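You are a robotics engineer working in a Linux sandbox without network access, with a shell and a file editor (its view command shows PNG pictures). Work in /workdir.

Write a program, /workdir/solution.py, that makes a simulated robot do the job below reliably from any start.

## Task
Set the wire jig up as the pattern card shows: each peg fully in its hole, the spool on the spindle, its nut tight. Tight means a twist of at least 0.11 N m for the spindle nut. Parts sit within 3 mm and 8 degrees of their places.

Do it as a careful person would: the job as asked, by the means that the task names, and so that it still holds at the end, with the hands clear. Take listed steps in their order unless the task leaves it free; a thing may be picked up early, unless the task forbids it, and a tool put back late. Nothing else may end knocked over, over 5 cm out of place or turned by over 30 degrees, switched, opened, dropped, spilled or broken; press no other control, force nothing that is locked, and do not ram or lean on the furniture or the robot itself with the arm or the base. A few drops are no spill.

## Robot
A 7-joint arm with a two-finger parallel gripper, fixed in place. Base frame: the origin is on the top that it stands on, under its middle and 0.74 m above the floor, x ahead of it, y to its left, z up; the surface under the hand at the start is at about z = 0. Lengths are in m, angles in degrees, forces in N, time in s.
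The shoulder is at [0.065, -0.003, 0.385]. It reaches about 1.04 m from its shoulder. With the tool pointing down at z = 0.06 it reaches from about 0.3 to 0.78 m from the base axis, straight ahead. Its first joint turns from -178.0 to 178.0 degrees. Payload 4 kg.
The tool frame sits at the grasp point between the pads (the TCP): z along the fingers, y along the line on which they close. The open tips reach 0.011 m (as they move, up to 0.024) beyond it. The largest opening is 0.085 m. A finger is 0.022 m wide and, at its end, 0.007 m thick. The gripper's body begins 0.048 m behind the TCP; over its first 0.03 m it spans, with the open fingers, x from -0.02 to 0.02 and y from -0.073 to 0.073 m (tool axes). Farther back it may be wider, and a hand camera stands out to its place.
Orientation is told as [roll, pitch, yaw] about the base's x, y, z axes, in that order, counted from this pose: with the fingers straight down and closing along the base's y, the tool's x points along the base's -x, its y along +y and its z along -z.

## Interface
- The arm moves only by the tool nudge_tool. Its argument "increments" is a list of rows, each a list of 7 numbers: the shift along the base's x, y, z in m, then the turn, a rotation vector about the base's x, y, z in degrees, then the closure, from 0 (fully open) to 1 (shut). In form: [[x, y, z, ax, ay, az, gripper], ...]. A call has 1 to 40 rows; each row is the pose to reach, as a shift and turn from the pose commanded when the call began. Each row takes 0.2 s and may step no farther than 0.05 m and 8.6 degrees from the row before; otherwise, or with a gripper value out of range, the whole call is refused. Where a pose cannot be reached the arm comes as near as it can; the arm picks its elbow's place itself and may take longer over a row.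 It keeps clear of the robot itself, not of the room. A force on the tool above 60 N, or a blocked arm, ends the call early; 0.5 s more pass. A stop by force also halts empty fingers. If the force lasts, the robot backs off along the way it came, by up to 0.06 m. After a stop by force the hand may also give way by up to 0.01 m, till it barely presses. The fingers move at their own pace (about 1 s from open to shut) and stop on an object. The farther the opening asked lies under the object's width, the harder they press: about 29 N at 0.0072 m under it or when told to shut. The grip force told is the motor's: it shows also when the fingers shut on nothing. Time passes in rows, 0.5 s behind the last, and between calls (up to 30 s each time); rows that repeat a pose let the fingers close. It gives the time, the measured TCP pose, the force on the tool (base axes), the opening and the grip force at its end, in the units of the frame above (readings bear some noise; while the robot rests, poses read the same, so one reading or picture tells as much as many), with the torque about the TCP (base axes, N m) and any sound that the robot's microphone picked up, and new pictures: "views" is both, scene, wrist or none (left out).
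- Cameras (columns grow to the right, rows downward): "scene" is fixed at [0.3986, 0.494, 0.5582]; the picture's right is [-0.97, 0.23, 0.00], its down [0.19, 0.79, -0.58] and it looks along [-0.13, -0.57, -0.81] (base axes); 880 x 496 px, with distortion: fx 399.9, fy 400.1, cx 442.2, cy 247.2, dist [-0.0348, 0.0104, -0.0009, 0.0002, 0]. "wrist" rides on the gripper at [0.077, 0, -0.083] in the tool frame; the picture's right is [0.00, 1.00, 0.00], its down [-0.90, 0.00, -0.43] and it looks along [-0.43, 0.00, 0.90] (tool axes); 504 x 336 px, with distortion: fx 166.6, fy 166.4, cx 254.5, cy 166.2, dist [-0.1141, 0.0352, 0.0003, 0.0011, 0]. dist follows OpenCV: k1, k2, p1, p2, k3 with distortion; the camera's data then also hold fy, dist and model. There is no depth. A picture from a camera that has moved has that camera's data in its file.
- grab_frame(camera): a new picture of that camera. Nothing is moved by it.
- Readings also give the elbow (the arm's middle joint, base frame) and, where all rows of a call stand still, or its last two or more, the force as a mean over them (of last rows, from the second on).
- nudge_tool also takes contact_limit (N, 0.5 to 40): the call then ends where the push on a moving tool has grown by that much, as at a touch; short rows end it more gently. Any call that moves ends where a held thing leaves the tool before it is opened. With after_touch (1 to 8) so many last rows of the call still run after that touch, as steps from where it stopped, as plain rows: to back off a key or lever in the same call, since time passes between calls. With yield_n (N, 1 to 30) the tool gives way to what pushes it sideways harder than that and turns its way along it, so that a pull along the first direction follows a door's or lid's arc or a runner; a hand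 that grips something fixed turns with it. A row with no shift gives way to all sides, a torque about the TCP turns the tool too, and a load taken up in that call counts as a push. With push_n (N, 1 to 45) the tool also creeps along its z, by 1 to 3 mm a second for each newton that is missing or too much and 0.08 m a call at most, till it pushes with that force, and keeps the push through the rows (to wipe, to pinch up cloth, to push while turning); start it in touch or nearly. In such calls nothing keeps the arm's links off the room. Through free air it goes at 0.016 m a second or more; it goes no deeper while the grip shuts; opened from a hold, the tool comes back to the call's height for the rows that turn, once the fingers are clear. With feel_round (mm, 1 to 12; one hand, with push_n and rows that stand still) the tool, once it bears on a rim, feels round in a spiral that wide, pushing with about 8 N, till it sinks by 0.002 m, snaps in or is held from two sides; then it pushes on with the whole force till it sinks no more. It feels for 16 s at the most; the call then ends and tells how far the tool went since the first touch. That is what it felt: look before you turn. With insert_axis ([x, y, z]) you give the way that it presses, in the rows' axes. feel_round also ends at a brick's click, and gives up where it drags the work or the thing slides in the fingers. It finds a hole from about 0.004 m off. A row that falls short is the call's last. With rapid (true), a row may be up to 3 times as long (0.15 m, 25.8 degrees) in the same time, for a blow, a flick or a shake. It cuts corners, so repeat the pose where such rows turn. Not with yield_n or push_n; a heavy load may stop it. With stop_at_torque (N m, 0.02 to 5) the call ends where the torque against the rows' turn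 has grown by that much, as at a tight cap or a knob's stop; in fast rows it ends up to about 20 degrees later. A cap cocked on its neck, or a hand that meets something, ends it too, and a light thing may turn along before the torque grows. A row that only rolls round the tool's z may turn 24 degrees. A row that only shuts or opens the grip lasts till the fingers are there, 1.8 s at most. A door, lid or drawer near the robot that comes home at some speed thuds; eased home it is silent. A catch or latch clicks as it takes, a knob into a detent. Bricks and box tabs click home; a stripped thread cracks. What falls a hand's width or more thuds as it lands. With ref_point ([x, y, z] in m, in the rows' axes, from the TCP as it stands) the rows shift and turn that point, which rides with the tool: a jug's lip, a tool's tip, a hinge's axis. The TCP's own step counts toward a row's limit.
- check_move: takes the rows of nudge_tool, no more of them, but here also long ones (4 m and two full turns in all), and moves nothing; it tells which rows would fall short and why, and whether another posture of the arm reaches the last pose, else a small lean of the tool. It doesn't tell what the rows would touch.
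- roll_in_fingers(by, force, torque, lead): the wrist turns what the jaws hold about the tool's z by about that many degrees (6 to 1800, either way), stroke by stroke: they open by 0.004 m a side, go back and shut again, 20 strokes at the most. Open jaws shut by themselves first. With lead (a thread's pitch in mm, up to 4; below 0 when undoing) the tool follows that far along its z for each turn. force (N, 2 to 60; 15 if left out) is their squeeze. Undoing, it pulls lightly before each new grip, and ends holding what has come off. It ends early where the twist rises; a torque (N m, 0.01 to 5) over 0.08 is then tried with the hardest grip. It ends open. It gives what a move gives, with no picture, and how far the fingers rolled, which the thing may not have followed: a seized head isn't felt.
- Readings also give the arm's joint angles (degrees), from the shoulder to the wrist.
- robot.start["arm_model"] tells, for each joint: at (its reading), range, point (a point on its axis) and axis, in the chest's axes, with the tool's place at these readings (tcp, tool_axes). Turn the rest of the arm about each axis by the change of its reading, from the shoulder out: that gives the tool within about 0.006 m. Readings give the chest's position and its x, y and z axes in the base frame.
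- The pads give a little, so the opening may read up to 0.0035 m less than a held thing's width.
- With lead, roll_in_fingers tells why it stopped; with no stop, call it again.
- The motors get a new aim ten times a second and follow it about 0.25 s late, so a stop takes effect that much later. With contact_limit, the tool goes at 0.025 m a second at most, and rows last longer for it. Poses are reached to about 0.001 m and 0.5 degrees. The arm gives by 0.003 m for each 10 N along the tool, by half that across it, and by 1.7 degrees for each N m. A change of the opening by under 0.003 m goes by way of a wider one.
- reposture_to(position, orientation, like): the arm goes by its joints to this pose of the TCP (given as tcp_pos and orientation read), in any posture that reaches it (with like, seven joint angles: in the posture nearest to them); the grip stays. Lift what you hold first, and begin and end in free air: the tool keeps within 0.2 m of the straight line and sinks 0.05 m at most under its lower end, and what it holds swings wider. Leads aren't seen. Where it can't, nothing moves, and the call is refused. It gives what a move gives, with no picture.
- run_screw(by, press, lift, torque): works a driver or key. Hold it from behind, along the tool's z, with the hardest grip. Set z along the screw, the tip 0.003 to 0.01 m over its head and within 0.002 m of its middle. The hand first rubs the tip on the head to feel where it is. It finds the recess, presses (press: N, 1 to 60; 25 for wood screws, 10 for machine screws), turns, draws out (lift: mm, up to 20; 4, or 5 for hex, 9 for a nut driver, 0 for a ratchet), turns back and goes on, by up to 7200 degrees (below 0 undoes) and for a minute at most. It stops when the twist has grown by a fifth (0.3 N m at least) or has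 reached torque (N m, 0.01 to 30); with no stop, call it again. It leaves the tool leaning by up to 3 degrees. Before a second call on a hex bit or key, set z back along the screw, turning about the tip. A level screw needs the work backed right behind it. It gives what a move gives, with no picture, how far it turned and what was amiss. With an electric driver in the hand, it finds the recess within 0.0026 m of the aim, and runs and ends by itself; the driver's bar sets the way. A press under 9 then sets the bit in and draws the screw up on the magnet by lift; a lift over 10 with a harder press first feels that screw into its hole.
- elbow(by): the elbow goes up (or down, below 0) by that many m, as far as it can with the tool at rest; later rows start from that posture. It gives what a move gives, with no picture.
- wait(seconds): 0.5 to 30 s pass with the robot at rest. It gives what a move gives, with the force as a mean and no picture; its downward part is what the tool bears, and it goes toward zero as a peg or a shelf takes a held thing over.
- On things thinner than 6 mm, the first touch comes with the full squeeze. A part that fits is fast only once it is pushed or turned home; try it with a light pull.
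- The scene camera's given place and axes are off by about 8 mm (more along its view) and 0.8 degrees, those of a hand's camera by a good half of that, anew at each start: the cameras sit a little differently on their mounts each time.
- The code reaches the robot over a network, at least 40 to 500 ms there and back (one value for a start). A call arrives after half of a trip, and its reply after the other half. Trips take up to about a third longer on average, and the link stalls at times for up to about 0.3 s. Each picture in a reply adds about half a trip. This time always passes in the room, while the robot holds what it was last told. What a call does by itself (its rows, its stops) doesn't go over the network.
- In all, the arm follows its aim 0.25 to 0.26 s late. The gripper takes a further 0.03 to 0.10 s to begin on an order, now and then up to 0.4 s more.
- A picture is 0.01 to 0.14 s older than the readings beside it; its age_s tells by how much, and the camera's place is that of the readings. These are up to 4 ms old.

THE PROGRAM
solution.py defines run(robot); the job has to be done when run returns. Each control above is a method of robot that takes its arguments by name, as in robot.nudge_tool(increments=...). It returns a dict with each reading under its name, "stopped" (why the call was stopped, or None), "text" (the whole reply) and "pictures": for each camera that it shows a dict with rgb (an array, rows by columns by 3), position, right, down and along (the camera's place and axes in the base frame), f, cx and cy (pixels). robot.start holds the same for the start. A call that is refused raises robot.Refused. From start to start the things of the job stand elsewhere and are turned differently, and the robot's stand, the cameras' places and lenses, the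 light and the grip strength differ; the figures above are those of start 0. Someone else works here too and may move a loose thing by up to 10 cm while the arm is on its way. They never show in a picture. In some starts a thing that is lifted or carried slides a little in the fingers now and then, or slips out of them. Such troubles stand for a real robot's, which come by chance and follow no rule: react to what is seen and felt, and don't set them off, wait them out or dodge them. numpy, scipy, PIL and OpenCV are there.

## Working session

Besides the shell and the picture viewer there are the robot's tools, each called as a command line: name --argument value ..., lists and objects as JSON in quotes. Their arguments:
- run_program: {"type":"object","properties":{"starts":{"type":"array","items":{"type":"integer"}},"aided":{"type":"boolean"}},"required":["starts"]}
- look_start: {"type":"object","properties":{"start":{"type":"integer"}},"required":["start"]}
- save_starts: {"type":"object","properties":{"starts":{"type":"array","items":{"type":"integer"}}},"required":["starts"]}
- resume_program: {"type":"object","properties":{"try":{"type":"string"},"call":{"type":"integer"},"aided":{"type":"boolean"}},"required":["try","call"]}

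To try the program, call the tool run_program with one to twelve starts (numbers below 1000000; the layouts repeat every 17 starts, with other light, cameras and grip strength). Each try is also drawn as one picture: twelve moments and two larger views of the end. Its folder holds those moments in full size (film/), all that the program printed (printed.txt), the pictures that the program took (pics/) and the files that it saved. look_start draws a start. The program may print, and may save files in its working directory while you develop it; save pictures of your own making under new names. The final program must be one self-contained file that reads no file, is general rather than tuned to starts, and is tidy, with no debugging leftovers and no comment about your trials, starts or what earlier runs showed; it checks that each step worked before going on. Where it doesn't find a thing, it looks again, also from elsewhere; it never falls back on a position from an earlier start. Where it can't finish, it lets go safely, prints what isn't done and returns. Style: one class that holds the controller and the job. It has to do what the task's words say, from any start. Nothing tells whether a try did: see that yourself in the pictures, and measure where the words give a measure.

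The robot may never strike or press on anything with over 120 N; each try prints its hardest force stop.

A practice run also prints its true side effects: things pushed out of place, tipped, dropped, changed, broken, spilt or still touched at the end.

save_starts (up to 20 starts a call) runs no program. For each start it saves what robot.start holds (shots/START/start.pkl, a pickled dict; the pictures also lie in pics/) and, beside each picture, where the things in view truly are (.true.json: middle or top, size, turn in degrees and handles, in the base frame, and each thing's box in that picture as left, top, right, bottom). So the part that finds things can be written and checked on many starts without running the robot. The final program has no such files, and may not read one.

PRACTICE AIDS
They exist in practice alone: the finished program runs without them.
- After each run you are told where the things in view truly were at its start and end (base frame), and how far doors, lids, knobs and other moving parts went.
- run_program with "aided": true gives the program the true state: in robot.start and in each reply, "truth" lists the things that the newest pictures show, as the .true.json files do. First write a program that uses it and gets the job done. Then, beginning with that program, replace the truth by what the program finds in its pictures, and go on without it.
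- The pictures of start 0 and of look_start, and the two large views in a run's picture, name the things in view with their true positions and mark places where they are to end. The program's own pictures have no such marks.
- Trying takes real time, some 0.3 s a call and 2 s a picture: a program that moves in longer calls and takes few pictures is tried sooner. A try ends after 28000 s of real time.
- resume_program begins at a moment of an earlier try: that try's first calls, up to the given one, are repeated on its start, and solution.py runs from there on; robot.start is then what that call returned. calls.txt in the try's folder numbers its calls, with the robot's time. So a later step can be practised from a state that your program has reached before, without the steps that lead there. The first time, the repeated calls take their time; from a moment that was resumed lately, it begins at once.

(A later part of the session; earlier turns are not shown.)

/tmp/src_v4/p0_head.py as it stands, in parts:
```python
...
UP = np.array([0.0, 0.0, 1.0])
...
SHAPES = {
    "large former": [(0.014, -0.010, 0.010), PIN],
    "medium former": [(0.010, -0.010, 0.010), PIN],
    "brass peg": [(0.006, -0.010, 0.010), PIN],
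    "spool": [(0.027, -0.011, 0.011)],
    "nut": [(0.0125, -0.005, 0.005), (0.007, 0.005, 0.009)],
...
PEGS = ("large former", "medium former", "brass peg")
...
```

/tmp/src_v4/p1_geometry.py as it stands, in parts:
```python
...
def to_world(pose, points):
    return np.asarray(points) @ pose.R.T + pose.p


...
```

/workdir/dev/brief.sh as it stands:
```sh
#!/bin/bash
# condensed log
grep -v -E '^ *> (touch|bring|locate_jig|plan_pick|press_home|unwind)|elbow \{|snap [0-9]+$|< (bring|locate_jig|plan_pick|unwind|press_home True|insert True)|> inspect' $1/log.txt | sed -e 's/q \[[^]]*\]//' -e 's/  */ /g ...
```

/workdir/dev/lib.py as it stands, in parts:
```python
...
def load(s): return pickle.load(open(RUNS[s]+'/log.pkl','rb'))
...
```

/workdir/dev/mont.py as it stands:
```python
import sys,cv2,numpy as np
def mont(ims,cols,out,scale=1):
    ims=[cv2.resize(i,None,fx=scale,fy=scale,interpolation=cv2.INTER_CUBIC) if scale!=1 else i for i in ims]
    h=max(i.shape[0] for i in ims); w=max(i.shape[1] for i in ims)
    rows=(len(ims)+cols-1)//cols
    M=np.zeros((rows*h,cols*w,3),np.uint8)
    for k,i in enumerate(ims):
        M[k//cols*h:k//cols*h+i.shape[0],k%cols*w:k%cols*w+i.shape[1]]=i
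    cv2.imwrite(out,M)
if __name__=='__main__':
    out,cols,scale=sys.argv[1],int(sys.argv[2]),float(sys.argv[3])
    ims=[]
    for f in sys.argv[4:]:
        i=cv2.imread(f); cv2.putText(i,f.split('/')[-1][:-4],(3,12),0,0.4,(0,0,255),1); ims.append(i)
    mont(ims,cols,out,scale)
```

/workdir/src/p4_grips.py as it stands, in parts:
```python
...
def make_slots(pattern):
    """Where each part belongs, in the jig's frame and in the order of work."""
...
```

run_program --starts '[178,179,183,184,181,172,175,173,176,182,171,186]' --aided true

```text
start 178: the program ran to its end; ended at 1383 s after 588 calls; force stops 0; side effects: none; picture: runs/019_start178/film.png
truly, at the start (base frame, m): wire jig middle [0.347, -0.017, 0.033], turned -163.0 degrees; large former middle [0.514, 0.014, 0.016], turned -75.0 degrees; large former middle [0.783, -0.206, 0.016], turned -58.0 degrees; medium former middle [0.42, -0.188, 0.028], turned -138.0 degrees; medium former middle [0.689, -0.229, 0.028], turned 109.0 degrees; brass peg middle [0.749, -0.255, 0.016], turned 89.0 degrees; brass peg middle [0.618, -0.25, 0.006], turned 63.0 degrees; brass peg middle [0.69, -0.161, 0.021], turned 148.0 degrees; brass peg middle [0.57, -0.15, 0.03], turned -52.0 degrees; brass peg middle [0.511, -0.246, 0.016], turned -64.0 degrees; copper spool middle [0.314, -0.2, 0.023], turned 75.0 degrees; spindle nut middle [0.195, -0.253, 0.012], turned -4.0 degrees; jig pattern card middle [0.417, -0.373, 0.133], turned -178.0 degrees; jig parts board middle [0.44, -0.136, 0.013], turned -180.0 degrees
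truly, at the end (base frame, m): wire jig middle [0.347, -0.016, 0.033], turned -163.0 degrees; large former middle [0.347, -0.037, 0.038], turned -129.0 degrees; large former middle [0.423, -0.013, 0.036], turned 65.0 degrees; medium former middle [0.405, 0.044, 0.031], turned -105.0 degrees; medium former middle [0.329, 0.021, 0.033], turned 126.0 degrees; brass peg middle [0.373, 0.013, 0.034], turned 106.0 degrees; brass peg middle [0.416, -0.057, 0.04], turned 0.0 degrees; brass peg middle [0.378, -0.069, 0.041], turned 142.0 degrees; brass peg middle [0.361, 0.051, 0.03], turned -20.0 degrees; brass peg middle [0.385, -0.025, 0.037], turned 13.0 degrees; copper spool middle [0.276, -0.059, 0.035], turned 32.0 degrees; spindle nut middle [0.275, -0.058, 0.054], turned -112.0 degrees; jig parts board middle [0.44, -0.137, 0.013], turned -180.0 degrees; jig pattern card middle [0.417, -0.373, 0.133], turned -178.0 degrees
The jig is set up as the card shows.

start 179: the program ran to its end; ended at 1125 s after 486 calls; force stops 0; side effects: none; picture: runs/019_start179/film.png
truly, at the start (base frame, m): wire jig middle [0.398, 0.332, 0.033], turned 78.0 degrees; large former middle [0.463, 0.146, 0.028], turned -50.0 degrees; large former middle [0.359, 0.056, 0.016], turned 140.0 degrees; medium former middle [0.714, 0.328, 0.016], turned -55.0 degrees; medium former middle [0.63, 0.342, 0.016], turned -143.0 degrees; brass peg middle [0.515, 0.173, 0.028], turned -37.0 degrees; brass peg middle [0.741, 0.156, 0.016], turned -155.0 degrees; brass peg middle [0.398, 0.107, 0.016], turned -67.0 degrees; brass peg middle [0.611, 0.248, 0.028], turned 153.0 degrees; brass peg middle [0.77, 0.248, 0.016], turned 138.0 degrees; copper spool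 middle [0.243, 0.326, 0.019], turned -8.0 degrees; spindle nut middle [0.196, 0.121, 0.019], turned 80.0 degrees
truly, at the end (base frame, m): wire jig middle [0.398, 0.334, 0.033], turned 78.0 degrees; large former middle [0.379, 0.345, 0.036], turned -31.0 degrees; large former middle [0.363, 0.267, 0.042], turned -75.0 degrees; medium former middle [0.438, 0.333, 0.037], turned -37.0 degrees; medium former middle [0.422, 0.255, 0.043], turned -140.0 degrees; brass peg middle [0.45, 0.29, 0.04], turned -20.0 degrees; brass peg middle [0.371, 0.306, 0.039], turned -122.0 degrees; brass peg middle [0.41, 0.298, 0.039], turned -49.0 degrees; brass peg middle [0.328, 0.295, 0.04], turned 178.0 degrees; brass peg middle [0.336, 0.334, 0.037], turned 172.0 degrees; copper spool middle [0.395, 0.418, 0.025], turned -21.0 degrees; spindle nut middle [0.394, 0.419, 0.044], turned 90.0 degrees; jig parts board middle [0.44, 0.214, 0.013], turned -180.0 degrees; jig pattern card middle [0.414, -0.058, 0.133], turned 180.0 degrees
Setback: the fingers missed the nut.
The jig is set up as the card shows.

start 183: the program ran to its end; ended at 1467 s after 615 calls; force stops 0; side effects: none; picture: runs/019_start183/film.png
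truly, at the start (base frame, m): wire jig middle [0.419, 0.227, 0.035], turned -135.0 degrees; large former middle [0.617, 0.329, 0.03], turned -109.0 degrees; large former middle [0.534, 0.436, 0.03], turned 166.0 degrees; medium former middle [0.547, 0.388, 0.023], turned 85.0 degrees; medium former middle [0.729, 0.408, 0.016], turned 95.0 degrees; brass peg middle [0.534, 0.513, 0.006], turned 44.0 degrees; brass peg middle [0.352, 0.32, 0.016], turned -37.0 degrees; brass peg middle [0.587, 0.512, 0.028], turned -45.0 degrees; brass peg middle [0.402, 0.378, 0.016], turned 11.0 degrees; brass peg middle [0.703, 0.461, 0.016], turned 3.0 degrees; copper spool middle [0.301, -0.034, 0.02], turned 140.0 degrees; spindle nut middle [0.266, 0.112, 0.019], turned 55.0 degrees; jig parts board middle [0.443, 0.25, 0.013], turned -135.0 degrees
truly, at the end (base frame, m): wire jig middle [0.42, 0.225, 0.035], turned -135.0 degrees; large former middle [0.43, 0.206, 0.039], turned -86.0 degrees; large former middle [0.486, 0.263, 0.039], turned 165.0 degrees; medium former middle [0.443, 0.306, 0.039], turned 116.0 degrees; medium former middle [0.387, 0.249, 0.039], turned 177.0 degrees; brass peg middle [0.472, 0.193, 0.039], turned 47.0 degrees; brass peg middle [0.43, 0.263, 0.039], turned -51.0 degrees; brass peg middle [0.457, 0.235, 0.039], turned -44.0 degrees; brass peg middle [0.5, 0.221, 0.039], turned -3.0 degrees; brass peg middle [0.401, 0.291, 0.039], turned 2.0 degrees; copper spool middle [0.377, 0.153, 0.033], turned 139.0 degrees; spindle nut middle [0.377, 0.154, 0.053], turned 52.0 degrees; jig parts board middle [0.443, 0.25, 0.013], turned -135.0 degrees; jig pattern card middle [0.638, 0.05, 0.133], turned -146.0 degrees
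Setback: the medium former is no longer where it was.
Setback: the medium former left the fingers.
The jig is set up as the card shows.

start 184: the program ran to its end; ended at 1453 s after 600 calls; force stops 0; side effects: none; picture: runs/019_start184/film.png
truly, at the start (base frame, m): wire jig middle [0.392, 0.313, 0.035], turned 123.0 degrees; large former middle [0.639, 0.393, 0.016], turned -33.0 degrees; large former middle [0.707, 0.095, 0.016], turned 174.0 degrees; medium former middle [0.563, 0.35, 0.016], turned 166.0 degrees; medium former middle [0.731, 0.342, 0.016], turned 83.0 degrees; brass peg middle [0.701, 0.355, 0.016], turned -173.0 degrees; brass peg middle [0.759, 0.198, 0.006], turned 82.0 degrees; brass peg middle [0.52, 0.134, 0.028], turned -178.0 degrees; brass peg middle [0.694, 0.3, 0.028], turned 160.0 degrees; brass peg middle [0.771, 0.249, 0.016], turned -9.0 degrees; copper spool middle [0.176, 0.304, 0.023], turned 102.0 degrees; spindle nut middle [0.171, 0.238, 0.019], turned 133.0 degrees; jig parts board middle [0.44, 0.214, 0.013], turned 180.0 degrees
truly, at the end (base frame, m): wire jig middle [0.393, 0.314, 0.035], turned 123.0 degrees; large former middle [0.416, 0.241, 0.039], turned 103.0 degrees; large former middle [0.373, 0.308, 0.039], turned -153.0 degrees; medium former middle [0.466, 0.273, 0.039], turned 169.0 degrees; medium former middle [0.423, 0.34, 0.038], turned 97.0 degrees; brass peg middle [0.428, 0.296, 0.039], turned -155.0 degrees; brass peg middle [0.349, 0.27, 0.039], turned -75.0 degrees; brass peg middle [0.461, 0.317, 0.039], turned -159.0 degrees; brass peg middle [0.371, 0.236, 0.039], turned -168.0 degrees; brass peg middle [0.394, 0.275, 0.039], turned -18.0 degrees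; copper spool middle [0.332, 0.372, 0.033], turned 94.0 degrees; spindle nut middle [0.332, 0.372, 0.053], turned 127.0 degrees; jig parts board middle [0.44, 0.214, 0.013], turned 180.0 degrees; jig pattern card middle [0.393, -0.051, 0.133], turned 178.0 degrees
Setback: the fingers missed the brass peg.
The jig is set up as the card shows.

start 181: the program ran to its end; ended at 1813 s after 795 calls; force stops 0; side effects: none; picture: runs/019_start181/film.png
truly, at the start (base frame, m): wire jig middle [0.469, 0.206, 0.035], turned -111.0 degrees; large former middle [0.752, 0.316, 0.016], turned 38.0 degrees; large former middle [0.697, 0.253, 0.028], turned 33.0 degrees; medium former middle [0.772, -0.01, 0.01], turned 40.0 degrees; medium former middle [0.839, 0.198, 0.01], turned 89.0 degrees; brass peg middle [0.627, 0.049, 0.016], turned -93.0 degrees; brass peg middle [0.631, 0.139, 0.021], turned -178.0 degrees; brass peg middle [0.635, 0.315, 0.016], turned 35.0 degrees; brass peg middle [0.658, 0.202, 0.03], turned 136.0 degrees; brass peg middle [0.782, 0.044, 0.006], turned 5.0 degrees; copper spool middle [0.267, 0.088, 0.023], turned -97.0 degrees; spindle nut middle [0.238, 0.2, 0.019], turned -59.0 degrees; jig parts board middle [0.49, 0.164, 0.013], turned -180.0 degrees; jig pattern card middle [0.491, -0.075, 0.133], turned -179.0 degrees
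truly, at the end (base frame, m): wire jig middle [0.471, 0.207, 0.035], turned -111.0 degrees; large former middle [0.515, 0.268, 0.039], turned 49.0 degrees; large former middle [0.487, 0.194, 0.039], turned 44.0 degrees; medium former middle [0.459, 0.29, 0.039], turned 15.0 degrees; medium former middle [0.431, 0.215, 0.039], turned 158.0 degrees; brass peg middle [0.464, 0.245, 0.039], turned -69.0 degrees; brass peg middle [0.426, 0.259, 0.039], turned -143.0 degrees; brass peg middle [0.546, 0.236, 0.039], turned 31.0 degrees; brass peg middle [0.501, 0.231, 0.039], turned 152.0 degrees; brass peg middle [0.532, 0.198, 0.039], turned 158.0 degrees; copper spool middle [0.46, 0.124, 0.033], turned -103.0 degrees; spindle nut middle [0.461, 0.124, 0.053], turned -93.0 degrees; jig parts board middle [0.49, 0.164, 0.013], turned 180.0 degrees; jig pattern card middle [0.491, -0.075, 0.133], turned -179.0 degrees
The jig is set up as the card shows.

start 172: the program ran to its end; ended at 1230 s after 499 calls; force stops 0; side effects: none; picture: runs/019_start172/film.png
truly, at the start (base frame, m): wire jig middle [0.402, 0.102, 0.035], turned 53.0 degrees; large former middle [0.597, 0.303, 0.026], turned 93.0 degrees; large former middle [0.621, 0.4, 0.016], turned 38.0 degrees; medium former middle [0.484, 0.351, 0.016], turned 44.0 degrees; medium former middle [0.697, 0.274, 0.013], turned 75.0 degrees; brass peg middle [0.663, 0.298, 0.028], turned 135.0 degrees; brass peg middle [0.55, 0.041, 0.006], turned 54.0 degrees; brass peg middle [0.433, -0.057, 0.016], turned 166.0 degrees; brass peg middle [0.723, 0.219, 0.016], turned 30.0 degrees; brass peg middle [0.569, 0.406, 0.016], turned -154.0 degrees; copper spool middle [0.333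, -0.09, 0.023], turned -162.0 degrees; spindle nut middle [0.225, -0.021, 0.019], turned -150.0 degrees; jig parts board middle [0.443, 0.109, 0.013], turned -135.0 degrees; jig pattern card middle [0.667, -0.046, 0.133], turned -135.0 degrees
truly, at the end (base frame, m): wire jig middle [0.4, 0.102, 0.035], turned 54.0 degrees; large former middle [0.387, 0.119, 0.039], turned 67.0 degrees; large former middle [0.34, 0.055, 0.039], turned -27.0 degrees; medium former middle [0.388, 0.019, 0.039], turned 7.0 degrees; medium former middle [0.436, 0.083, 0.039], turned -78.0 degrees; brass peg middle [0.343, 0.127, 0.039], turned 128.0 degrees; brass peg middle [0.428, 0.039, 0.039], turned 95.0 degrees; brass peg middle [0.32, 0.095, 0.039], turned -170.0 degrees; brass peg middle [0.396, 0.063, 0.039], turned 23.0 degrees; brass peg middle [0.364, 0.086, 0.039], turned -176.0 degrees; copper spool middle [0.432, 0.179, 0.033], turned -169.0 degrees; spindle nut middle [0.432, 0.179, 0.053], turned -112.0 degrees; jig parts board middle [0.442, 0.109, 0.013], turned -135.0 degrees; jig pattern card middle [0.667, -0.046, 0.133], turned -135.0 degrees
Setback: no grip was found on the medium former.
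The jig is set up as the card shows.

start 175: the program ran to its end; ended at 1190 s after 497 calls; force stops 0; side effects: none; picture: runs/019_start175/film.png
truly, at the start (base frame, m): wire jig middle [0.49, 0.156, 0.035], turned -135.0 degrees; large former middle [0.73, 0.428, 0.016], turned -54.0 degrees; large former middle [0.706, 0.341, 0.025], turned 72.0 degrees; medium former middle [0.57, 0.45, 0.016], turned 76.0 degrees; medium former middle [0.414, 0.276, 0.016], turned -40.0 degrees; brass peg middle [0.664, 0.474, 0.016], turned 118.0 degrees; brass peg middle [0.628, 0.212, 0.03], turned -179.0 degrees; brass peg middle [0.788, 0.293, 0.006], turned 45.0 degrees; brass peg middle [0.675, 0.182, 0.016], turned 175.0 degrees; brass peg middle [0.61, 0.432, 0.016], turned 109.0 degrees; copper spool middle [0.349, -0.014, 0.023], turned 178.0 degrees; spindle nut middle [0.33, 0.197, 0.007], turned 146.0 degrees; jig parts board middle [0.513, 0.18, 0.013], turned -135.0 degrees
truly, at the end (base frame, m): wire jig middle [0.491, 0.157, 0.035], turned -135.0 degrees; large former middle [0.557, 0.194, 0.039], turned -129.0 degrees; large former middle [0.5, 0.138, 0.039], turned 108.0 degrees; medium former middle [0.458, 0.18, 0.039], turned 62.0 degrees; medium former middle [0.515, 0.237, 0.039], turned -55.0 degrees; brass peg middle [0.472, 0.223, 0.039], turned 102.0 degrees; brass peg middle [0.543, 0.124, 0.039], turned -174.0 degrees; brass peg middle [0.571, 0.152, 0.039], turned 160.0 degrees; brass peg middle [0.5, 0.194, 0.039], turned 175.0 degrees; brass peg middle [0.529, 0.167, 0.039], turned 94.0 degrees; copper spool middle [0.447, 0.085, 0.033], turned 132.0 degrees; spindle nut middle [0.447, 0.085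, 0.053], turned 121.0 degrees; jig parts board middle [0.514, 0.18, 0.013], turned -135.0 degrees; jig pattern card middle [0.684, -0.036, 0.133], turned -127.0 degrees
The jig is set up as the card shows.

start 173: the program ran to its end; ended at 1139 s after 525 calls; force stops 0; side effects: none; picture: runs/019_start173/film.png
truly, at the start (base frame, m): wire jig middle [0.444, 0.194, 0.032], turned -79.0 degrees; large former middle [0.663, 0.198, 0.016], turned 51.0 degrees; large former middle [0.679, -0.054, 0.016], turned -79.0 degrees; medium former middle [0.564, 0.014, 0.028], turned -93.0 degrees; medium former middle [0.784, -0.079, 0.016], turned -158.0 degrees; brass peg middle [0.792, -0.045, 0.016], turned 32.0 degrees; brass peg middle [0.828, 0.131, 0.016], turned 27.0 degrees; brass peg middle [0.514, -0.029, 0.028], turned 176.0 degrees; brass peg middle [0.614, 0.153, 0.028], turned 158.0 degrees; brass peg middle [0.653, 0.157, 0.028], turned 85.0 degrees; copper spool middle [0.275, 0.189, 0.011], turned -155.0 degrees; spindle nut middle [0.215, 0.068, 0.019], turned -111.0 degrees
truly, at the end (base frame, m): wire jig middle [0.444, 0.195, 0.032], turned -78.0 degrees; large former middle [0.449, 0.271, 0.03], turned 63.0 degrees; large former middle [0.465, 0.193, 0.036], turned -35.0 degrees; medium former middle [0.39, 0.259, 0.031], turned -50.0 degrees; medium former middle [0.406, 0.181, 0.037], turned -128.0 degrees; brass peg middle [0.379, 0.216, 0.034], turned 73.0 degrees; brass peg middle [0.492, 0.259, 0.031], turned 24.0 degrees; brass peg middle [0.501, 0.22, 0.034], turned -156.0 degrees; brass peg middle [0.418, 0.224, 0.034], turned 176.0 degrees; brass peg middle [0.457, 0.232, 0.033], turned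 82.0 degrees; copper spool middle [0.48, 0.119, 0.036], turned 170.0 degrees; spindle nut middle [0.48, 0.12, 0.056], turned -112.0 degrees; jig parts board middle [0.49, 0.064, 0.013], turned -180.0 degrees; jig pattern card middle [0.47, -0.211, 0.133], turned 178.0 degrees
Setback: the spool is no longer where it was.
The jig is set up as the card shows.

start 176: the program ran to its end; ended at 1087 s after 501 calls; force stops 0; side effects: none; picture: runs/019_start176/film.png
truly, at the start (base frame, m): wire jig middle [0.296, 0.252, 0.031], turned 146.0 degrees; large former middle [0.61, 0.403, 0.016], turned 27.0 degrees; large former middle [0.527, 0.443, 0.016], turned -96.0 degrees; medium former middle [0.411, 0.132, 0.028], turned -53.0 degrees; medium former middle [0.486, 0.126, 0.028], turned -177.0 degrees; brass peg middle [0.378, 0.107, 0.028], turned -115.0 degrees; brass peg middle [0.488, 0.389, 0.016], turned -16.0 degrees; brass peg middle [0.659, 0.229, 0.016], turned 100.0 degrees; brass peg middle [0.631, 0.261, 0.028], turned -122.0 degrees; brass peg middle [0.451, 0.034, 0.016], turned 110.0 degrees; copper spool middle [0.203, 0.064, 0.023], turned 155.0 degrees; spindle nut middle [0.218, -0.012, 0.019], turned 179.0 degrees; jig pattern card middle [0.593, -0.063, 0.133], turned -125.0 degrees; jig parts board middle [0.407, 0.144, 0.013], turned -135.0 degrees
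truly, at the end (base frame, m): wire jig middle [0.296, 0.253, 0.031], turned 146.0 degrees; large former middle [0.346, 0.196, 0.039], turned 24.0 degrees; large former middle [0.28, 0.24, 0.035], turned -85.0 degrees; medium former middle [0.312, 0.29, 0.034], turned -26.0 degrees; medium former middle [0.379, 0.246, 0.039], turned -151.0 degrees; brass peg middle [0.313, 0.218, 0.037], turned -89.0 degrees; brass peg middle [0.307, 0.174, 0.039], turned -5.0 degrees; brass peg middle [0.335, 0.251, 0.037], turned 126.0 degrees; brass peg middle [0.357, 0.284, 0.036], turned -96.0 degrees; brass peg middle [0.274, 0.196, 0.036], turned 151.0 degrees; copper spool middle [0.218, 0.281, 0.025], turned -128.0 degrees; spindle nut middle [0.216, 0.282, 0.044], turned -108.0 degrees; jig parts board middle [0.408, 0.144, 0.013], turned -135.0 degrees; jig pattern card middle [0.593, -0.063, 0.133], turned -125.0 degrees
Setback: the spool is no longer where it was.
The jig is set up as the card shows.

start 182: the program ran to its end; ended at 1046 s after 445 calls; force stops 0; side effects: none; picture: runs/019_start182/film.png
truly, at the start (base frame, m): wire jig middle [0.644, 0.236, 0.035], turned 0.0 degrees; large former middle [0.278, 0.249, 0.016], turned 7.0 degrees; large former middle [0.334, 0.142, 0.028], turned 96.0 degrees; medium former middle [0.317, 0.362, 0.016], turned -126.0 degrees; medium former middle [0.544, 0.347, 0.016], turned 90.0 degrees; brass peg middle [0.529, 0.098, 0.016], turned -151.0 degrees; brass peg middle [0.483, 0.117, 0.006], turned -160.0 degrees; brass peg middle [0.395, 0.108, 0.016], turned 151.0 degrees; brass peg middle [0.474, 0.258, 0.028], turned 178.0 degrees; brass peg middle [0.398, 0.321, 0.028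], turned 125.0 degrees; copper spool middle [0.838, 0.092, 0.011], turned 46.0 degrees; spindle nut middle [0.65, 0.096, 0.007], turned 132.0 degrees; jig parts board middle [0.61, 0.236, 0.013], turned 0.0 degrees
truly, at the end (base frame, m): wire jig middle [0.642, 0.235, 0.035], turned 0.0 degrees; large former middle [0.649, 0.255, 0.039], turned -24.0 degrees; large former middle [0.569, 0.256, 0.039], turned 95.0 degrees; medium former middle [0.648, 0.195, 0.039], turned -159.0 degrees; medium former middle [0.568, 0.196, 0.039], turned 75.0 degrees; brass peg middle [0.608, 0.176, 0.039], turned -151.0 degrees; brass peg middle [0.589, 0.295, 0.039], turned -147.0 degrees; brass peg middle [0.608, 0.216, 0.039], turned 151.0 degrees; brass peg middle [0.628, 0.295, 0.039], turned 178.0 degrees; brass peg middle [0.608, 0.256, 0.039], turned 65.0 degrees; copper spool middle [0.723, 0.255, 0.033], turned -29.0 degrees; spindle nut middle [0.724, 0.255, 0.053], turned 146.0 degrees; jig parts board middle [0.609, 0.236, 0.013], turned 0.0 degrees; jig pattern card middle [0.59, 0.489, 0.133], turned 0.0 degrees
The jig is set up as the card shows.

start 171: the program ran to its end; ended at 1232 s after 516 calls; force stops 0; side effects: none; picture: runs/019_start171/film.png
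truly, at the start (base frame, m): wire jig middle [0.482, 0.113, 0.035], turned 49.0 degrees; large former middle [0.557, 0.355, 0.028], turned 68.0 degrees; large former middle [0.547, 0.426, 0.016], turned -170.0 degrees; medium former middle [0.709, 0.407, 0.016], turned -135.0 degrees; medium former middle [0.412, 0.257, 0.016], turned 18.0 degrees; brass peg middle [0.619, 0.424, 0.016], turned 120.0 degrees; brass peg middle [0.484, 0.339, 0.016], turned -124.0 degrees; brass peg middle [0.413, 0.199, 0.028], turned -137.0 degrees; brass peg middle [0.523, 0.291, 0.028], turned -127.0 degrees; brass peg middle [0.66, 0.359, 0.028], turned -137.0 degrees; copper spool middle [0.334, -0.09, 0.023], turned 49.0 degrees; spindle nut middle [0.344, 0.189, 0.007], turned 136.0 degrees; jig pattern card middle [0.66, -0.041, 0.133], turned -130.0 degrees
truly, at the end (base frame, m): wire jig middle [0.482, 0.112, 0.035], turned 49.0 degrees; large former middle [0.471, 0.13, 0.039], turned 57.0 degrees; large former middle [0.418, 0.07, 0.039], turned 164.0 degrees; medium former middle [0.516, 0.091, 0.039], turned -162.0 degrees; medium former middle [0.463, 0.03, 0.039], turned -9.0 degrees; brass peg middle [0.444, 0.1, 0.039], turned 63.0 degrees; brass peg middle [0.401, 0.111, 0.039], turned -152.0 degrees; brass peg middle [0.427, 0.142, 0.039], turned -148.0 degrees; brass peg middle [0.474, 0.074, 0.039], turned -136.0 degrees; brass peg middle [0.505, 0.047, 0.039], turned -164.0 degrees; copper spool middle [0.521, 0.187, 0.033], turned 82.0 degrees; spindle nut middle [0.521, 0.186, 0.053], turned 130.0 degrees; jig parts board middle [0.478, 0.144, 0.013], turned -135.0 degrees; jig pattern card middle [0.66, -0.041, 0.133], turned -130.0 degrees
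Setback: the brass peg left the fingers.
Setback: the brass peg is no longer where it was.
The jig is set up as the card shows.

start 186: the program ran to its end; ended at 1196 s after 555 calls; force stops 0; side effects: none; picture: runs/019_start186/film.png
truly, at the start (base frame, m): wire jig middle [0.644, 0.236, 0.035], turned 0.0 degrees; large former middle [0.438, 0.101, 0.014], turned -180.0 degrees; large former middle [0.338, 0.324, 0.028], turned 0.0 degrees; medium former middle [0.5, 0.086, 0.016], turned 154.0 degrees; medium former middle [0.294, 0.166, 0.016], turned -150.0 degrees; brass peg middle [0.295, 0.239, 0.006], turned -88.0 degrees; brass peg middle [0.303, 0.352, 0.016], turned -27.0 degrees; brass peg middle [0.404, 0.259, 0.028], turned -71.0 degrees; brass peg middle [0.256, 0.241, 0.016], turned 152.0 degrees; brass peg middle [0.586, 0.099, 0.016], turned -99.0 degrees; copper spool middle [0.874, 0.342, 0.02], turned 97.0 degrees; spindle nut middle [0.77, 0.086, 0.007], turned 42.0 degrees; jig parts board middle [0.61, 0.236, 0.013], turned 0.0 degrees
truly, at the end (base frame, m): wire jig middle [0.643, 0.236, 0.035], turned 0.0 degrees; large former middle [0.57, 0.256, 0.039], turned -174.0 degrees; large former middle [0.65, 0.256, 0.039], turned 15.0 degrees; medium former middle [0.65, 0.196, 0.039], turned 128.0 degrees; medium former middle [0.57, 0.196, 0.039], turned -165.0 degrees; brass peg middle [0.59, 0.296, 0.039], turned 152.0 degrees; brass peg middle [0.61, 0.176, 0.039], turned -72.0 degrees; brass peg middle [0.63, 0.296, 0.039], turned -87.0 degrees; brass peg middle [0.61, 0.216, 0.039], turned 122.0 degrees; brass peg middle [0.61, 0.256, 0.039], turned -69.0 degrees; copper spool middle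 [0.724, 0.256, 0.033], turned 22.0 degrees; spindle nut middle [0.725, 0.256, 0.053], turned 62.0 degrees; jig parts board middle [0.61, 0.236, 0.013], turned 0.0 degrees; jig pattern card middle [0.578, 0.483, 0.133], turned 8.0 degrees
The jig is set up as the card shows.
```

```bash
cd /workdir && ls runs/019_start178 && grep -h -o "('sound[^)]*)" runs/019*/log.txt | sort | uniq -c; grep -h -i -o "sound.*" runs/019*/calls.txt | sort | uniq -c | head; head -c 600 runs/019_start178/calls.txt; for s in 179 184; do echo == $s; dev/brief.sh runs/019_start$s 170 | grep -B9 -A10 "! pick"; done
```

```text
calls.txt
film
film.png
log.pkl
log.txt
pics
printed.txt
solution.py
1 2.7 s nudge_tool
2 3.6 s nudge_tool
3 6.7 s reposture_to
4 8.1 s nudge_tool
5 8.2 s grab_frame
6 10.4 s nudge_tool
7 10.7 s grab_frame
8 16.5 s nudge_tool
9 16.7 s grab_frame
10 21.3 s elbow
11 25.1 s nudge_tool
12 28.1 s nudge_tool
13 28.2 s grab_frame
14 32.4 s elbow
15 35.2 s nudge_tool
16 35.4 s grab_frame
17 39.0 s elbow
18 41.6 s nudge_tool
19 41.9 s grab_frame
20 45.8 s nudge_tool
21 46.0 s grab_frame
22 49.1 s elbow
23 51.9 s nudge_tool
24 52.0 s grab_frame
25 56.8 s nudge_tool
26 57.0 s grab_frame
27 64.2 s nudge_tool
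28 66.1 s nudge_tool
29 66.3 s grab_frame
30 68.3 s nudge_tool
31== 179
 < touch 0.0050 F [0.3, -1.9, 0.4] 10s
 > is_seated spool on the spindle @711/1334
 < touch 0.0107 F [0.1, 0.3, 0.5] 4s
 < press_home 0.0007 9s
 < is_seated True 9s
 < inspect nut[195.6 121.1 21. ] 1.10 err [-0.4 0.1 0. ] tilt 0/0 56s
 > pick nut[195.6 121.1 21. ] 0.36 nut[ 0. 0. 23.7] 0.00 @733/1403
 seen_at 0.91 nut
 < touch 0.0001 F [0.4, 0.4, -0.2] 3s
 ! pick the fingers missed the nut
 > recover @758/1423
 < inspect nut[203.7 172.4 21. ] 1.12 err [-0.3 -0.6 0. ] tilt 0/0 56s
 > pick nut[203.7 172.4 21. ] 0.36 nut[ 0. 0. 21.7] 0.00 @777/1489
 seen_at 0.89 nut
 < touch -0.0004 F [1.6, 0.7, 0.1] 4s
 < pick None held [-0.2 0. 21.4] pitch 10 w 0.0244 23s
 > insert nut tight on the spindle @797/1512
 > line_up nut tight on the spindle @797/1512
 snap 84 in hand err [-0.5 -0.1 -0.4] tilt 4/4
 < line_up True 15s
== 184
 < touch 0.0044 F [-0.4, -0.2, 0.4] 10s
 > is_seated brass peg in D3 @516/967
 < touch 0.0103 F [-0.2, -0.2, 0.3] 8s
 < press_home 0.0003 15s
 < is_seated True 15s
 < inspect brass peg[765. 197.1 5.1] 0.99 err [ 0.5 -0.2 -0.6] tilt 94/90 33s
 > pick brass peg[765. 197.1 5.1] 0.36 brass peg[ 0. 0. 23.2] 0.00 @539/1022
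 seen_at 0.72 brass peg
 < touch 0.0011 F [0.2, 0.7, -0.1] 5s
 ! pick the fingers missed the brass peg
 > recover @564/1049
 < inspect brass peg[701.9 355.1 21. ] 0.86 err [ 0.9 0.1 -0.5] tilt 0/0 27s
 > pick brass peg[701.9 355.1 21. ] 0.36 brass peg[ 0. 0. 17.2] 0.00 @579/1082
 seen_at 0.60 brass peg
 < touch 0.0006 F [0.4, -0.4, -0.6] 3s
 < pick None held [ 0.7 0. 18.1] pitch -10 w 0.0122 17s
 > insert brass peg in D5 @595/1100
 > line_up brass peg in D5 @595/1100
 snap 64 in hand err [ 0.1 -0.9 -0.5] tilt 0/1
 < line_up True 9s
```

View /workdir/runs/019_start178/film.png

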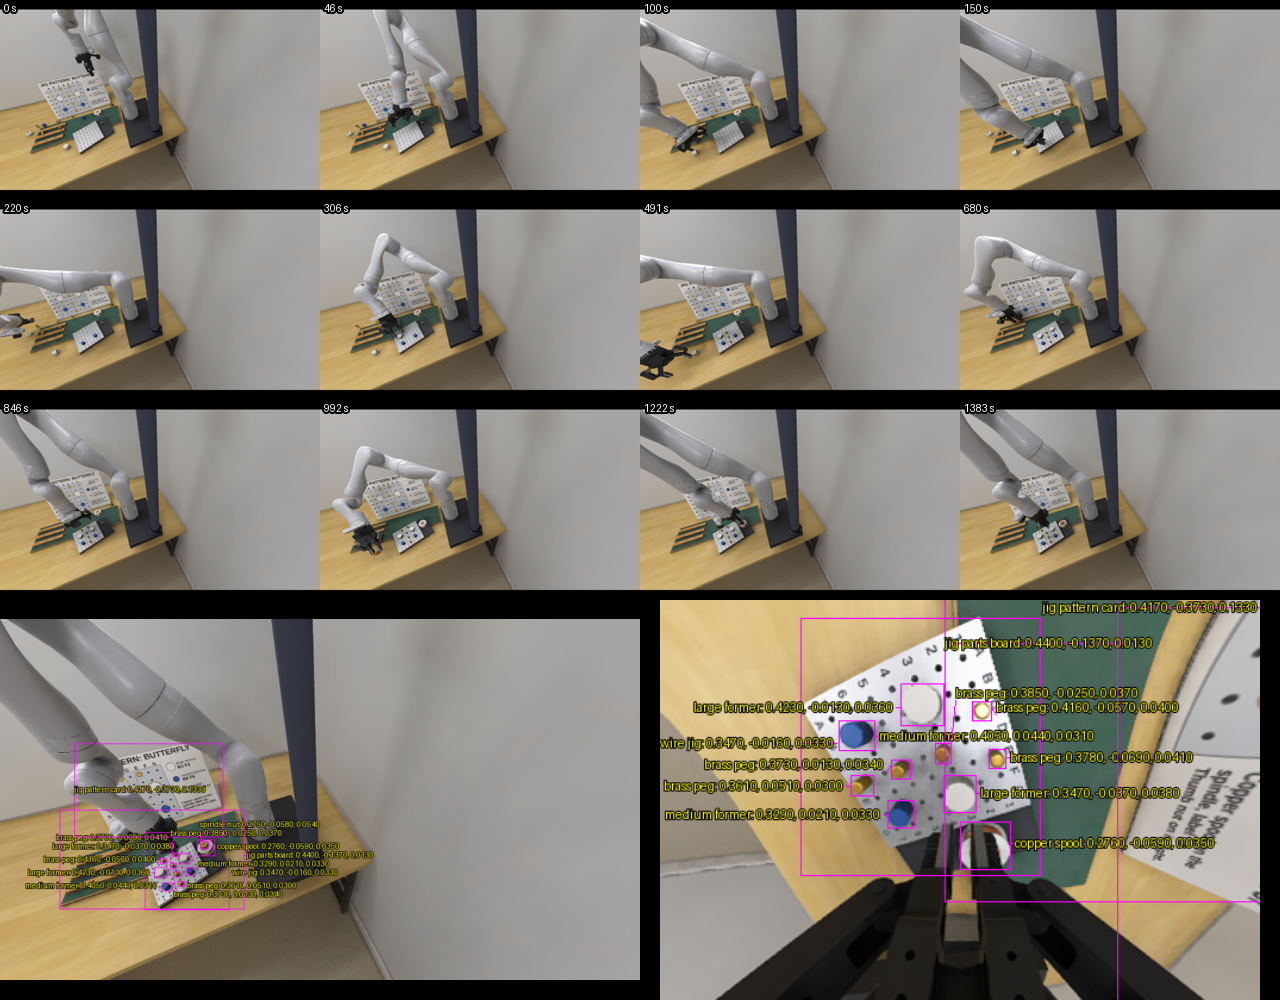

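```bash
cd /workdir && dev/brief.sh runs/019_start184 150 | grep -n "inspect\|survey\|pick" | sed -n 18,40p; for s in 183 171; do echo == $s; dev/brief.sh runs/019_start$s 150 | grep -B4 -A12 "left the fingers" | head -34; done; echo; dev/brief.sh runs/019_start172 150 | grep -B3 -A8 "< inspect medium" | head -40; grep -c REFUSED runs/019*/log.txt; grep -h "^ *\* nudge_tool" runs/019*/log.txt | grep -v feel_round | sed 's/.*\]//' | cut -c1-70 | sed 's/[0-9.]\+/N/g' | sort | uniq -c
```

```text
61: < inspect large former[520.3 393.2 14. ] 0.81 err [0.2 0.3 0. ] tilt 90/90 29s
62: > pick large former[520.3 393.2 14. ] 0.36 large former[ 0. 0. 17.5] 0.00 @343/626
65: < pick None held [-0.8 0. 18.2] pitch -45 w 0.0277 23s
76: < inspect large former[707.5 95.5 21. ] 0.86 err [ 0.5 0.5 -0.5] tilt 0/0 35s
77: > pick large former[707.5 95.5 21. ] 0.36 large former[ 0. 0. 15.5] 0.00 @412/774
80: < pick None held [ 0.5 0. 15.7] pitch 0 w 0.0279 24s
91: < inspect brass peg[771.4 249.2 21. ] 0.95 err [ 0.4 0.2 -0.5] tilt 0/0 39s
92: > pick brass peg[771.4 249.2 21. ] 0.36 brass peg[ 0. 0. 17.2] 0.00 @476/911
95: < pick None held [-0.4 0. 16.9] pitch 10 w 0.0123 22s
105: < inspect brass peg[765. 197.1 5.1] 0.99 err [ 0.5 -0.2 -0.6] tilt 94/90 33s
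106: > pick brass peg[765. 197.1 5.1] 0.36 brass peg[ 0. 0. 23.2] 0.00 @539/1022
109: ! pick the fingers missed the brass peg
111: < inspect brass peg[701.9 355.1 21. ] 0.86 err [ 0.9 0.1 -0.5] tilt 0/0 27s
112: > pick brass peg[701.9 355.1 21. ] 0.36 brass peg[ 0. 0. 17.2] 0.00 @579/1082
115: < pick None held [ 0.7 0. 18.1] pitch -10 w 0.0122 17s
126: < inspect brass peg[520.6 134. 33. ] 0.84 err [ 0.6 0. -0.5] tilt 0/0 38s
127: > pick brass peg[520.6 134. 33. ] 0.36 brass peg[ 0. 0. 16.2] 0.00 @634/1204
130: < pick None held [-0.3 0. 16. ] pitch 0 w 0.0115 18s
141: < inspect brass peg[694.9 299.7 33. ] 0.80 err [ 0.9 -0.3 -0.5] tilt 0/0 45s
142: > pick brass peg[694.9 299.7 33. ] 0.36 brass peg[ 0. 0. 16.2] 0.00 @696/1329
145: < pick None held [-0.5 0. 16.6] pitch 0 w 0.0115 18s
155: < inspect nut[171.6 238. 21. ] 1.22 err [0.6 0. 0. ] tilt 0/0 47s
156: > survey @788/1493
== 183
 seen_at 0.66 medium former
 < touch 0.0006 F [0.4, 0.2, -0.2] 3s
 < pick None held [ 1. 0. 21.7] pitch 90 w 0.0201 19s
 > set_down @851/1626
 ! touch the medium former left the fingers
 ! set_down the medium former left the fingers
 > recover @858/1633
 > survey @864/1643
 < survey None m0.78 s0.74 n0.38 71s
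 > survey_jig @895/1713
 < survey_jig None TRUE 66s
 < inspect medium former[391.3 452.5 10. ] 0.94 err [ 0.2 -0.4 0. ] tilt 90/90 31s
 > pick medium former[391.3 452.5 10. ] 0.36 medium former[-2. 0. 21.] 0.00 @955/1813
 seen_at 0.68 medium former
 < touch -0.0003 F [-0.2, 0.7, -0.1] 4s
 < pick None held [-1.8 0. 20.6] pitch 40 w 0.0197 25s
 > insert medium former in F6 @976/1838
 > line_up medium former in F6 @976/1838
== 171
 < touch 0.0002 F [-0.4, -0.4, 0.4] 4s
 < pick None held [-6.4 0. 16.5] pitch 0 w 0.0119 25s
 > insert brass peg in D5 @330/582
 > line_up brass peg in D5 @330/582
 ! bring the brass peg left the fingers
 ! line_up the brass peg left the fingers
 ! insert the brass peg left the fingers
 > recover @333/588
 > survey @336/597
 < survey None l0.62 b0.69 b0.65 b0.59 s0.63 n0.65 63s
 > survey_jig @362/659
 < survey_jig None b0.51[ 1. -23. 6.]90 TRUE b[ 6. -21. 6.]90 94s
 < inspect brass peg[477.9 72.9 39.7] 0.83 err [ 0.1 0.2 -0.3] tilt 90/90 70s
 > pick brass peg[477.9 72.9 39.7] 0.36 brass peg[ 4. 0. 26.2] 0.00 @427/835
 seen_at 0.26 brass peg
 ! pick the brass peg is no longer where it was
 > recover @455/864
 < inspect brass peg[659.5 357.8 33. ] 0.87 err [-0.5 -0.2 -0.5] tilt 0/0 36s
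 > pick brass peg[659.5 357.8 33. ] 0.36 brass peg[-1. 0. 16.2] 0.00 @471/937

 < find_fixtures None ['bD3', 'bD5', 'lB3', 'lF3', 'mB6', 'mF6', 'bD7', 'bC1', 'bE1', 'sle', 'nle'] 164s
 > survey @65/164
 < survey None l0.74 l0.65 m0.85 m0.84 b0.75 b0.68 b0.68 b0.57 b0.50 s0.66 n0.66 57s
 < inspect medium former[698.9 277.7 11.1] 0.98 err [-1.8 -0. -0.2] tilt 108/103 29s
 > recover @119/259
 < inspect medium former[483.2 351.4 21. ] 0.80 err [-0.8 0.4 -0.5] tilt 0/0 45s
 > pick medium former[483.2 351.4 21. ] 0.36 medium former[ 0. 0. 16.] 0.00 @141/316
 seen_at 0.70 medium former
 < touch -0.0007 F [-0.2, 0.0, 0.5] 2s
 < pick None held [ 0.4 0. 15.4] pitch 0 w 0.0195 16s
 > insert medium former in B6 @164/333
 > line_up medium former in B6 @164/333
 snap 26 in hand err [-0.8 0.5 -0.3] tilt 0/0
 < line_up True 12s
--
 < touch 0.0102 F [-0.1, 0.4, 0.4] 5s
 < press_home 0.0002 10s
 < is_seated True 10s
 < inspect medium former[699.6 278. 11. ] 1.05 err [-1.2 -0.6 -0.4] tilt 107/103 49s
 > pick medium former[699.6 278. 11. ] 0.36 medium former[-1. 0. 19.] 0.00 @694/1445
 seen_at 0.94 medium former
 < touch -0.0002 F [-0.9, -0.8, 0.1] 3s
 < pick None held [-1. 0. 19.2] pitch -110 w 0.0197 23s
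 > set_down @719/1468
 < touch 0.0051 F [0.8, 0.7, 0.6] 7s
 < inspect medium former[384.3 309. 10. ] 0.94 err [-0.9 0. 0. ] tilt 90/90 41s
 > pick medium former[384.3 309. 10. ] 0.36 medium former[ 2. 0. 21.] 0.00 @747/1533
 seen_at 0.71 medium former
 < touch -0.0008 F [0.8, -0.2, -0.2] 3s
 < pick None held [ 0.9 0. 21.4] pitch -40 w 0.0200 22s
 > insert medium former in F6 @768/1556
 > line_up medium former in F6 @768/1556
 snap 75 in hand err [ 0. -0.1 0.5] tilt 0/1
 < line_up True 14s
runs/019_start171/log.txt:0
runs/019_start172/log.txt:0
runs/019_start173/log.txt:0
runs/019_start175/log.txt:0
runs/019_start176/log.txt:0
runs/019_start178/log.txt:7
runs/019_start179/log.txt:0
runs/019_start181/log.txt:0
runs/019_start182/log.txt:0
runs/019_start183/log.txt:0
runs/019_start184/log.txt:0
runs/019_start186/log.txt:0
      8  stopped in row N: the torque grew by the amount asked; the commanded
     18  stopped in row N: the torque grew by the amount asked; the commanded 
```

```bash
cd /workdir && dev/brief.sh runs/019_start184 150 | sed -n 156,175p; dev/brief.sh runs/019_start171 150 | grep -A14 "survey @" | tail -22; grep -B2 -A2 REFUSED runs/019_start178/log.txt | cut -c1-210 | head -24; sed -n 1,200p dev/lib.py | grep -n "^def " 
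```

```text
 > survey @788/1493
 < survey None b0.54 s0.72 n0.86 80s
 > survey_jig @820/1573
 label -0.01
 label -0.30
 label -0.30
 label -0.36
 label -0.18
 label -0.30
 < survey_jig None TRUE 64s
 < inspect brass peg[789.6 151.1 6. ] 1.03 err [ 0.8 -0.2 0. ] tilt 90/90 42s
 > pick brass peg[789.6 151.1 6. ] 0.36 brass peg[ 0. 0. 22.2] 0.00 @883/1692
 seen_at 0.78 brass peg
 < touch -0.0002 F [0.1, 0.3, -0.4] 3s
 < pick None held [ 0.2 0. 21.8] pitch -90 w 0.0114 18s
 > set_down @909/1710
 < touch 0.0061 F [-0.9, 0.1, 0.7] 4s
 < inspect brass peg[240.1 423.6 6. ] 0.96 err [0.8 0. 0. ] tilt 90/90 30s
 > pick brass peg[240.1 423.6 6. ] 0.36 brass peg[ 1. 0. 27.2] 0.00 @935/1756
 seen_at 0.69 brass peg
 snap 23 in hand err [ 0.1 -0.4 0.3] tilt 0/0
 < line_up True 9s
 < touch 0.0039 F [0.8, 0.3, 1.1] 5s
 > is_seated large former in B3 @128/245
 < touch 0.0100 F [0.0, 0.3, 0.5] 4s
 < press_home -0.0000 8s
--
 > survey @336/597
 < survey None l0.62 b0.69 b0.65 b0.59 s0.63 n0.65 63s
 > survey_jig @362/659
 < survey_jig None b0.51[ 1. -23. 6.]90 TRUE b[ 6. -21. 6.]90 94s
 < inspect brass peg[477.9 72.9 39.7] 0.83 err [ 0.1 0.2 -0.3] tilt 90/90 70s
 > pick brass peg[477.9 72.9 39.7] 0.36 brass peg[ 4. 0. 26.2] 0.00 @427/835
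 seen_at 0.26 brass peg
 ! pick the brass peg is no longer where it was
 > recover @455/864
 < inspect brass peg[659.5 357.8 33. ] 0.87 err [-0.5 -0.2 -0.5] tilt 0/0 36s
 > pick brass peg[659.5 357.8 33. ] 0.36 brass peg[-1. 0. 16.2] 0.00 @471/937
 seen_at 0.73 brass peg
 < touch -0.0005 F [0.8, 0.3, 1.0] 6s
 < pick None held [-1.1 0. 16.6] pitch 0 w 0.0117 51s
 > insert brass peg in D7 @510/988
    < unwind True  16s
    > swing_to pose[338.6 -19.   96.4][-49. -33. -52.] @522/931
       * REFUSED reposture_to it found no way there; nothing moved
       * REFUSED reposture_to it found no way there; nothing moved
       * reposture_to {} [384.4 -49.3 280.8] F [0.3, -0.6, 0.5] q [  5.  23.  -3. 108.  19.  66.   2.] None
       * reposture_to {} [352.1 -54.4 226.9] F [0.7, -0.1, -0.2] q [ 21.  33.  -3. 120.  38.  62.  56.] None
       * REFUSED reposture_to it found no way there; nothing moved
       * reposture_to {} [346.  -45.4 195.6] F [1.0, 0.5, 0.1] q [ 37.  44.  -3. 130.  57.  59. 110.] None
       * reposture_to {} [338.6 -19.5 170.1] F [-0.4, -0.6, 0.1] q [ 53.  54.  -3. 142.  76.  56. 164.] None
--
    < swing_to False  0s
    > swing_to pose[361.9  50.9 102.1][ -8.  12. -65.] @540/970
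       * REFUSED reposture_to it found no way there; nothing moved
       * REFUSED reposture_to it found no way there; nothing moved
       * reposture_to {} [310.4 -35.7 165.9] F [0.5, 0.5, 0.0] q [ 43.  49.  -4. 136.  60.  54. 103.] None
       * reposture_to {} [293.5 -21.3 157.7] F [0.0, -0.2, -0.1] q [ 34.  43.  -3. 130.  43.  50.  42.] None
--
   > bring large former in F3 @562/1015
    > swing_to pose[338.6 -19.   96.5][-49. -33. -52.] @562/1015
       * REFUSED reposture_to it found no way there; nothing moved
       * reposture_to {} [294.8 -21.4 156.4] F [-0.2, -0.3, -0.2] q [ 34.  43.  -3. 130.  43.  50.  42.] None
       * REFUSED reposture_to it found no way there; nothing moved
       * reposture_to {} [311.2 -35.3 164.5] F [0.4, 0.2, -0.8] q [ 43.  49.  -3. 136.  60.  53. 103.] None
       * reposture_to {} [338.3 -19.3 169.4] F [0.3, 0.8, -0.1] q [ 53.  54.  -3. 142.  76.  56. 164.] None
8:def true_board(s): b=BT[s%17]; return frame([b[0],b[1],0],turn(b[2]*UP))
9:def show(ims,cols,scale=1,out='/tmp/m.png'):
12:def label(im,t):
14:def upright(o): return np.ascontiguousarray(np.rot90(o))
16:def load(s): return pickle.load(open(RUNS[s]+'/log.pkl','rb'))
17:def views(D,tag,mount=np.zeros(9)): return [make_view(x['pic'],mount,x['width']) for x in D['log'] if x['tag']==tag and x['cam']=='wrist']
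18:def truth(D,name): return [t for x in D['log'] for t in x['truth'] if t['name']==name]
19:def yaw_of(pose): return np.degrees(np.arctan2(pose.R[1,0],pose.R[0,0]))
20:def wrap(a): return (a+180)%360-180
22:def part_sets(s,D=None):
29:def crop(v,p,half=.03,n=150,img=None):
34:def true_parts(D,tags=('high','survey','scene','card')):
42:def env(s):
46:def centre_of(p):
48:def draw(v,part,half=.03,n=150):
55:def runlog(d):
60:def rebuilt(D,start=18):
65:def scene_of(S):
```

```bash
cd /workdir && dev/brief.sh runs/019_start171 150 | awk '/no longer/{f=1} f' | grep "inspect\|survey\|pick\|seen_at" | sed -n 5,32p; cat > dev/endcheck.py <<'E'
exec(open('/workdir/dev/lib.py').read())
PAT={(1,2):PEGS[0],(5,2):PEGS[0],(1,5):PEGS[1],(5,5):PEGS[1],(2,0):PEGS[2],(4,0):PEGS[2],(3,2):PEGS[2],(3,4):PEGS[2],(3,6):PEGS[2]}
NAMES={'copper spool':'spool','spindle nut':'nut'}
for d in sys.argv[1:]:
    D=pickle.load(open(d+'/log.pkl','rb')); T=max((s['truth'] for s in D['snaps'][-3:]),key=len); jig=D['jig']; out=[]
    for s in make_slots(PAT):
        want=to_world(jig,s.place-UP*(SHAPES[s.kind][0][1]+SHAPES[s.kind][-1][2])/2)
        t=min([t for t in T if NAMES.get(t['name'],t['name'])==s.kind],key=lambda t:np.linalg.norm(want-t['centre']),default=None)
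        out.append('%s%.1f/%s'%(s.kind[0],1e3*np.linalg.norm(want-t['centre']),t['tilt']) if t else '-')
    print(d[-3:],*out)
E
python dev/endcheck.py runs/019_*
```

```text
 < pick None held [-1.1 0. 16.6] pitch 0 w 0.0117 51s
 < inspect large former[557.2 353.9 33. ] 0.98 err [ 0.2 -1.1 -0.5] tilt 0/0 31s
 > pick large former[557.2 353.9 33. ] 0.36 large former[ 0. 0. 15.5] 0.00 @545/1080
 seen_at 0.83 large former
 < pick None held [ 0.2 0. 15.1] pitch 0 w 0.0280 18s
 < inspect brass peg[484.3 338. 21. ] 0.87 err [ 0.3 -1. -0.5] tilt 0/0 42s
 > pick brass peg[484.3 338. 21. ] 0.36 brass peg[ 0. 0. 16.2] 0.00 @598/1214
 seen_at 0.70 brass peg
 < pick None held [ 0.9 0. 16.2] pitch 0 w 0.0121 24s
 < inspect brass peg[412.7 198.7 33. ] 0.89 err [-0.3 -0.3 -0.5] tilt 0/0 49s
 > pick brass peg[412.7 198.7 33. ] 0.36 brass peg[ 0. 0. 17.2] 0.00 @660/1426
 seen_at 0.60 brass peg
 < pick None held [ 0.4 0. 16.8] pitch 0 w 0.0119 29s
 < inspect brass peg[477.4 72.9 39.4] 0.83 err [-0.3 0.3 -0.6] tilt 90/90 47s
 > pick brass peg[477.4 72.9 39.4] 0.36 brass peg[ 6. 0. 23.2] 0.00 @732/1549
 seen_at 0.32 brass peg
 < pick None held [ 6.4 0. 23.1] pitch -45 w 0.0120 20s
 < inspect spool[334.1 -90.3 23. ] 1.16 err [-0.9 -0.3 0. ] tilt 0/0 28s
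 > pick spool[334.1 -90.3 23. ] 0.36 spool[ 0. 0. 12.8] 0.00 @813/1672
 seen_at 1.07 spool
 < pick None held [ 0.6 0. 13.4] pitch 0 w 0.0536 16s
 < inspect nut[344.3 188. 9. ] 0.94 err [ 0.3 -1. -0. ] tilt 0/0 35s
 > pick nut[344.3 188. 9. ] 0.36 nut[ 0. 0. 19.7] 0.00 @868/1755
 seen_at 0.84 nut
 < pick None held [-1.1 0. 19.3] pitch 0 w 0.0239 39s
 seen_at 0.31 brass peg
 seen_at 0.33 brass peg
 seen_at 0.13 large former
171 b1.3/0 b1.6/0 l1.1/0 l1.2/0 m0.9/0 m1.7/0 b1.2/0 b1.0/0 b1.8/0 s1.6/0 n1.1/0
172 b1.3/0 b1.0/0 l1.0/0 l0.9/0 m0.8/0 m1.4/0 b1.2/0 b0.8/0 b0.6/0 s0.8/0 n1.3/0
173 b0.6/4 b0.5/4 l0.5/4 l0.8/4 m0.7/4 m1.2/4 b0.6/4 b1.0/4 b0.8/4 s1.4/4 n1.7/4
175 b1.5/0 b1.4/0 l1.4/0 l1.2/0 m1.7/0 m1.6/0 b1.5/0 b1.0/0 b1.2/0 s0.9/0 n1.4/0
176 b0.8/4 b1.0/4 l1.1/4 l0.9/4 m1.4/4 m1.7/4 b0.8/4 b0.5/4 b1.0/4 s1.0/4 n1.3/4
178 b0.5/5 b0.8/5 l0.8/5 l0.5/5 m0.9/5 m1.0/5 b0.3/5 b0.8/5 b0.7/5 s1.3/5 n0.2/5
179 b0.4/4 b0.2/4 l0.5/4 l0.4/4 m0.9/4 m0.6/4 b0.8/4 b0.4/4 b0.2/4 s0.5/4 n0.9/4
181 b1.5/0 b1.4/0 l1.4/0 l1.8/0 m1.3/0 m2.0/0 b1.7/0 b0.9/0 b1.5/0 s2.7/0 n2.4/0
182 b1.2/0 b1.0/0 l1.0/0 l1.0/0 m0.8/0 m0.7/0 b1.0/0 b1.1/0 b1.4/0 s1.2/0 n1.4/0
183 b1.2/0 b0.8/0 l0.5/0 l0.3/0 m1.2/0 m0.9/0 b0.6/0 b0.8/0 b1.0/0 s0.6/0 n1.3/0
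184 b1.3/0 b1.3/0 l1.6/0 l1.3/0 m1.4/0 m1.3/0 b1.7/0 b1.3/0 b1.1/0 s1.2/0 n1.6/0
186 b0.8/0 b0.8/0 l0.9/0 l0.6/0 m1.0/0 m0.7/0 b0.9/0 b0.7/0 b0.6/0 s1.0/0 n0.5/0
```

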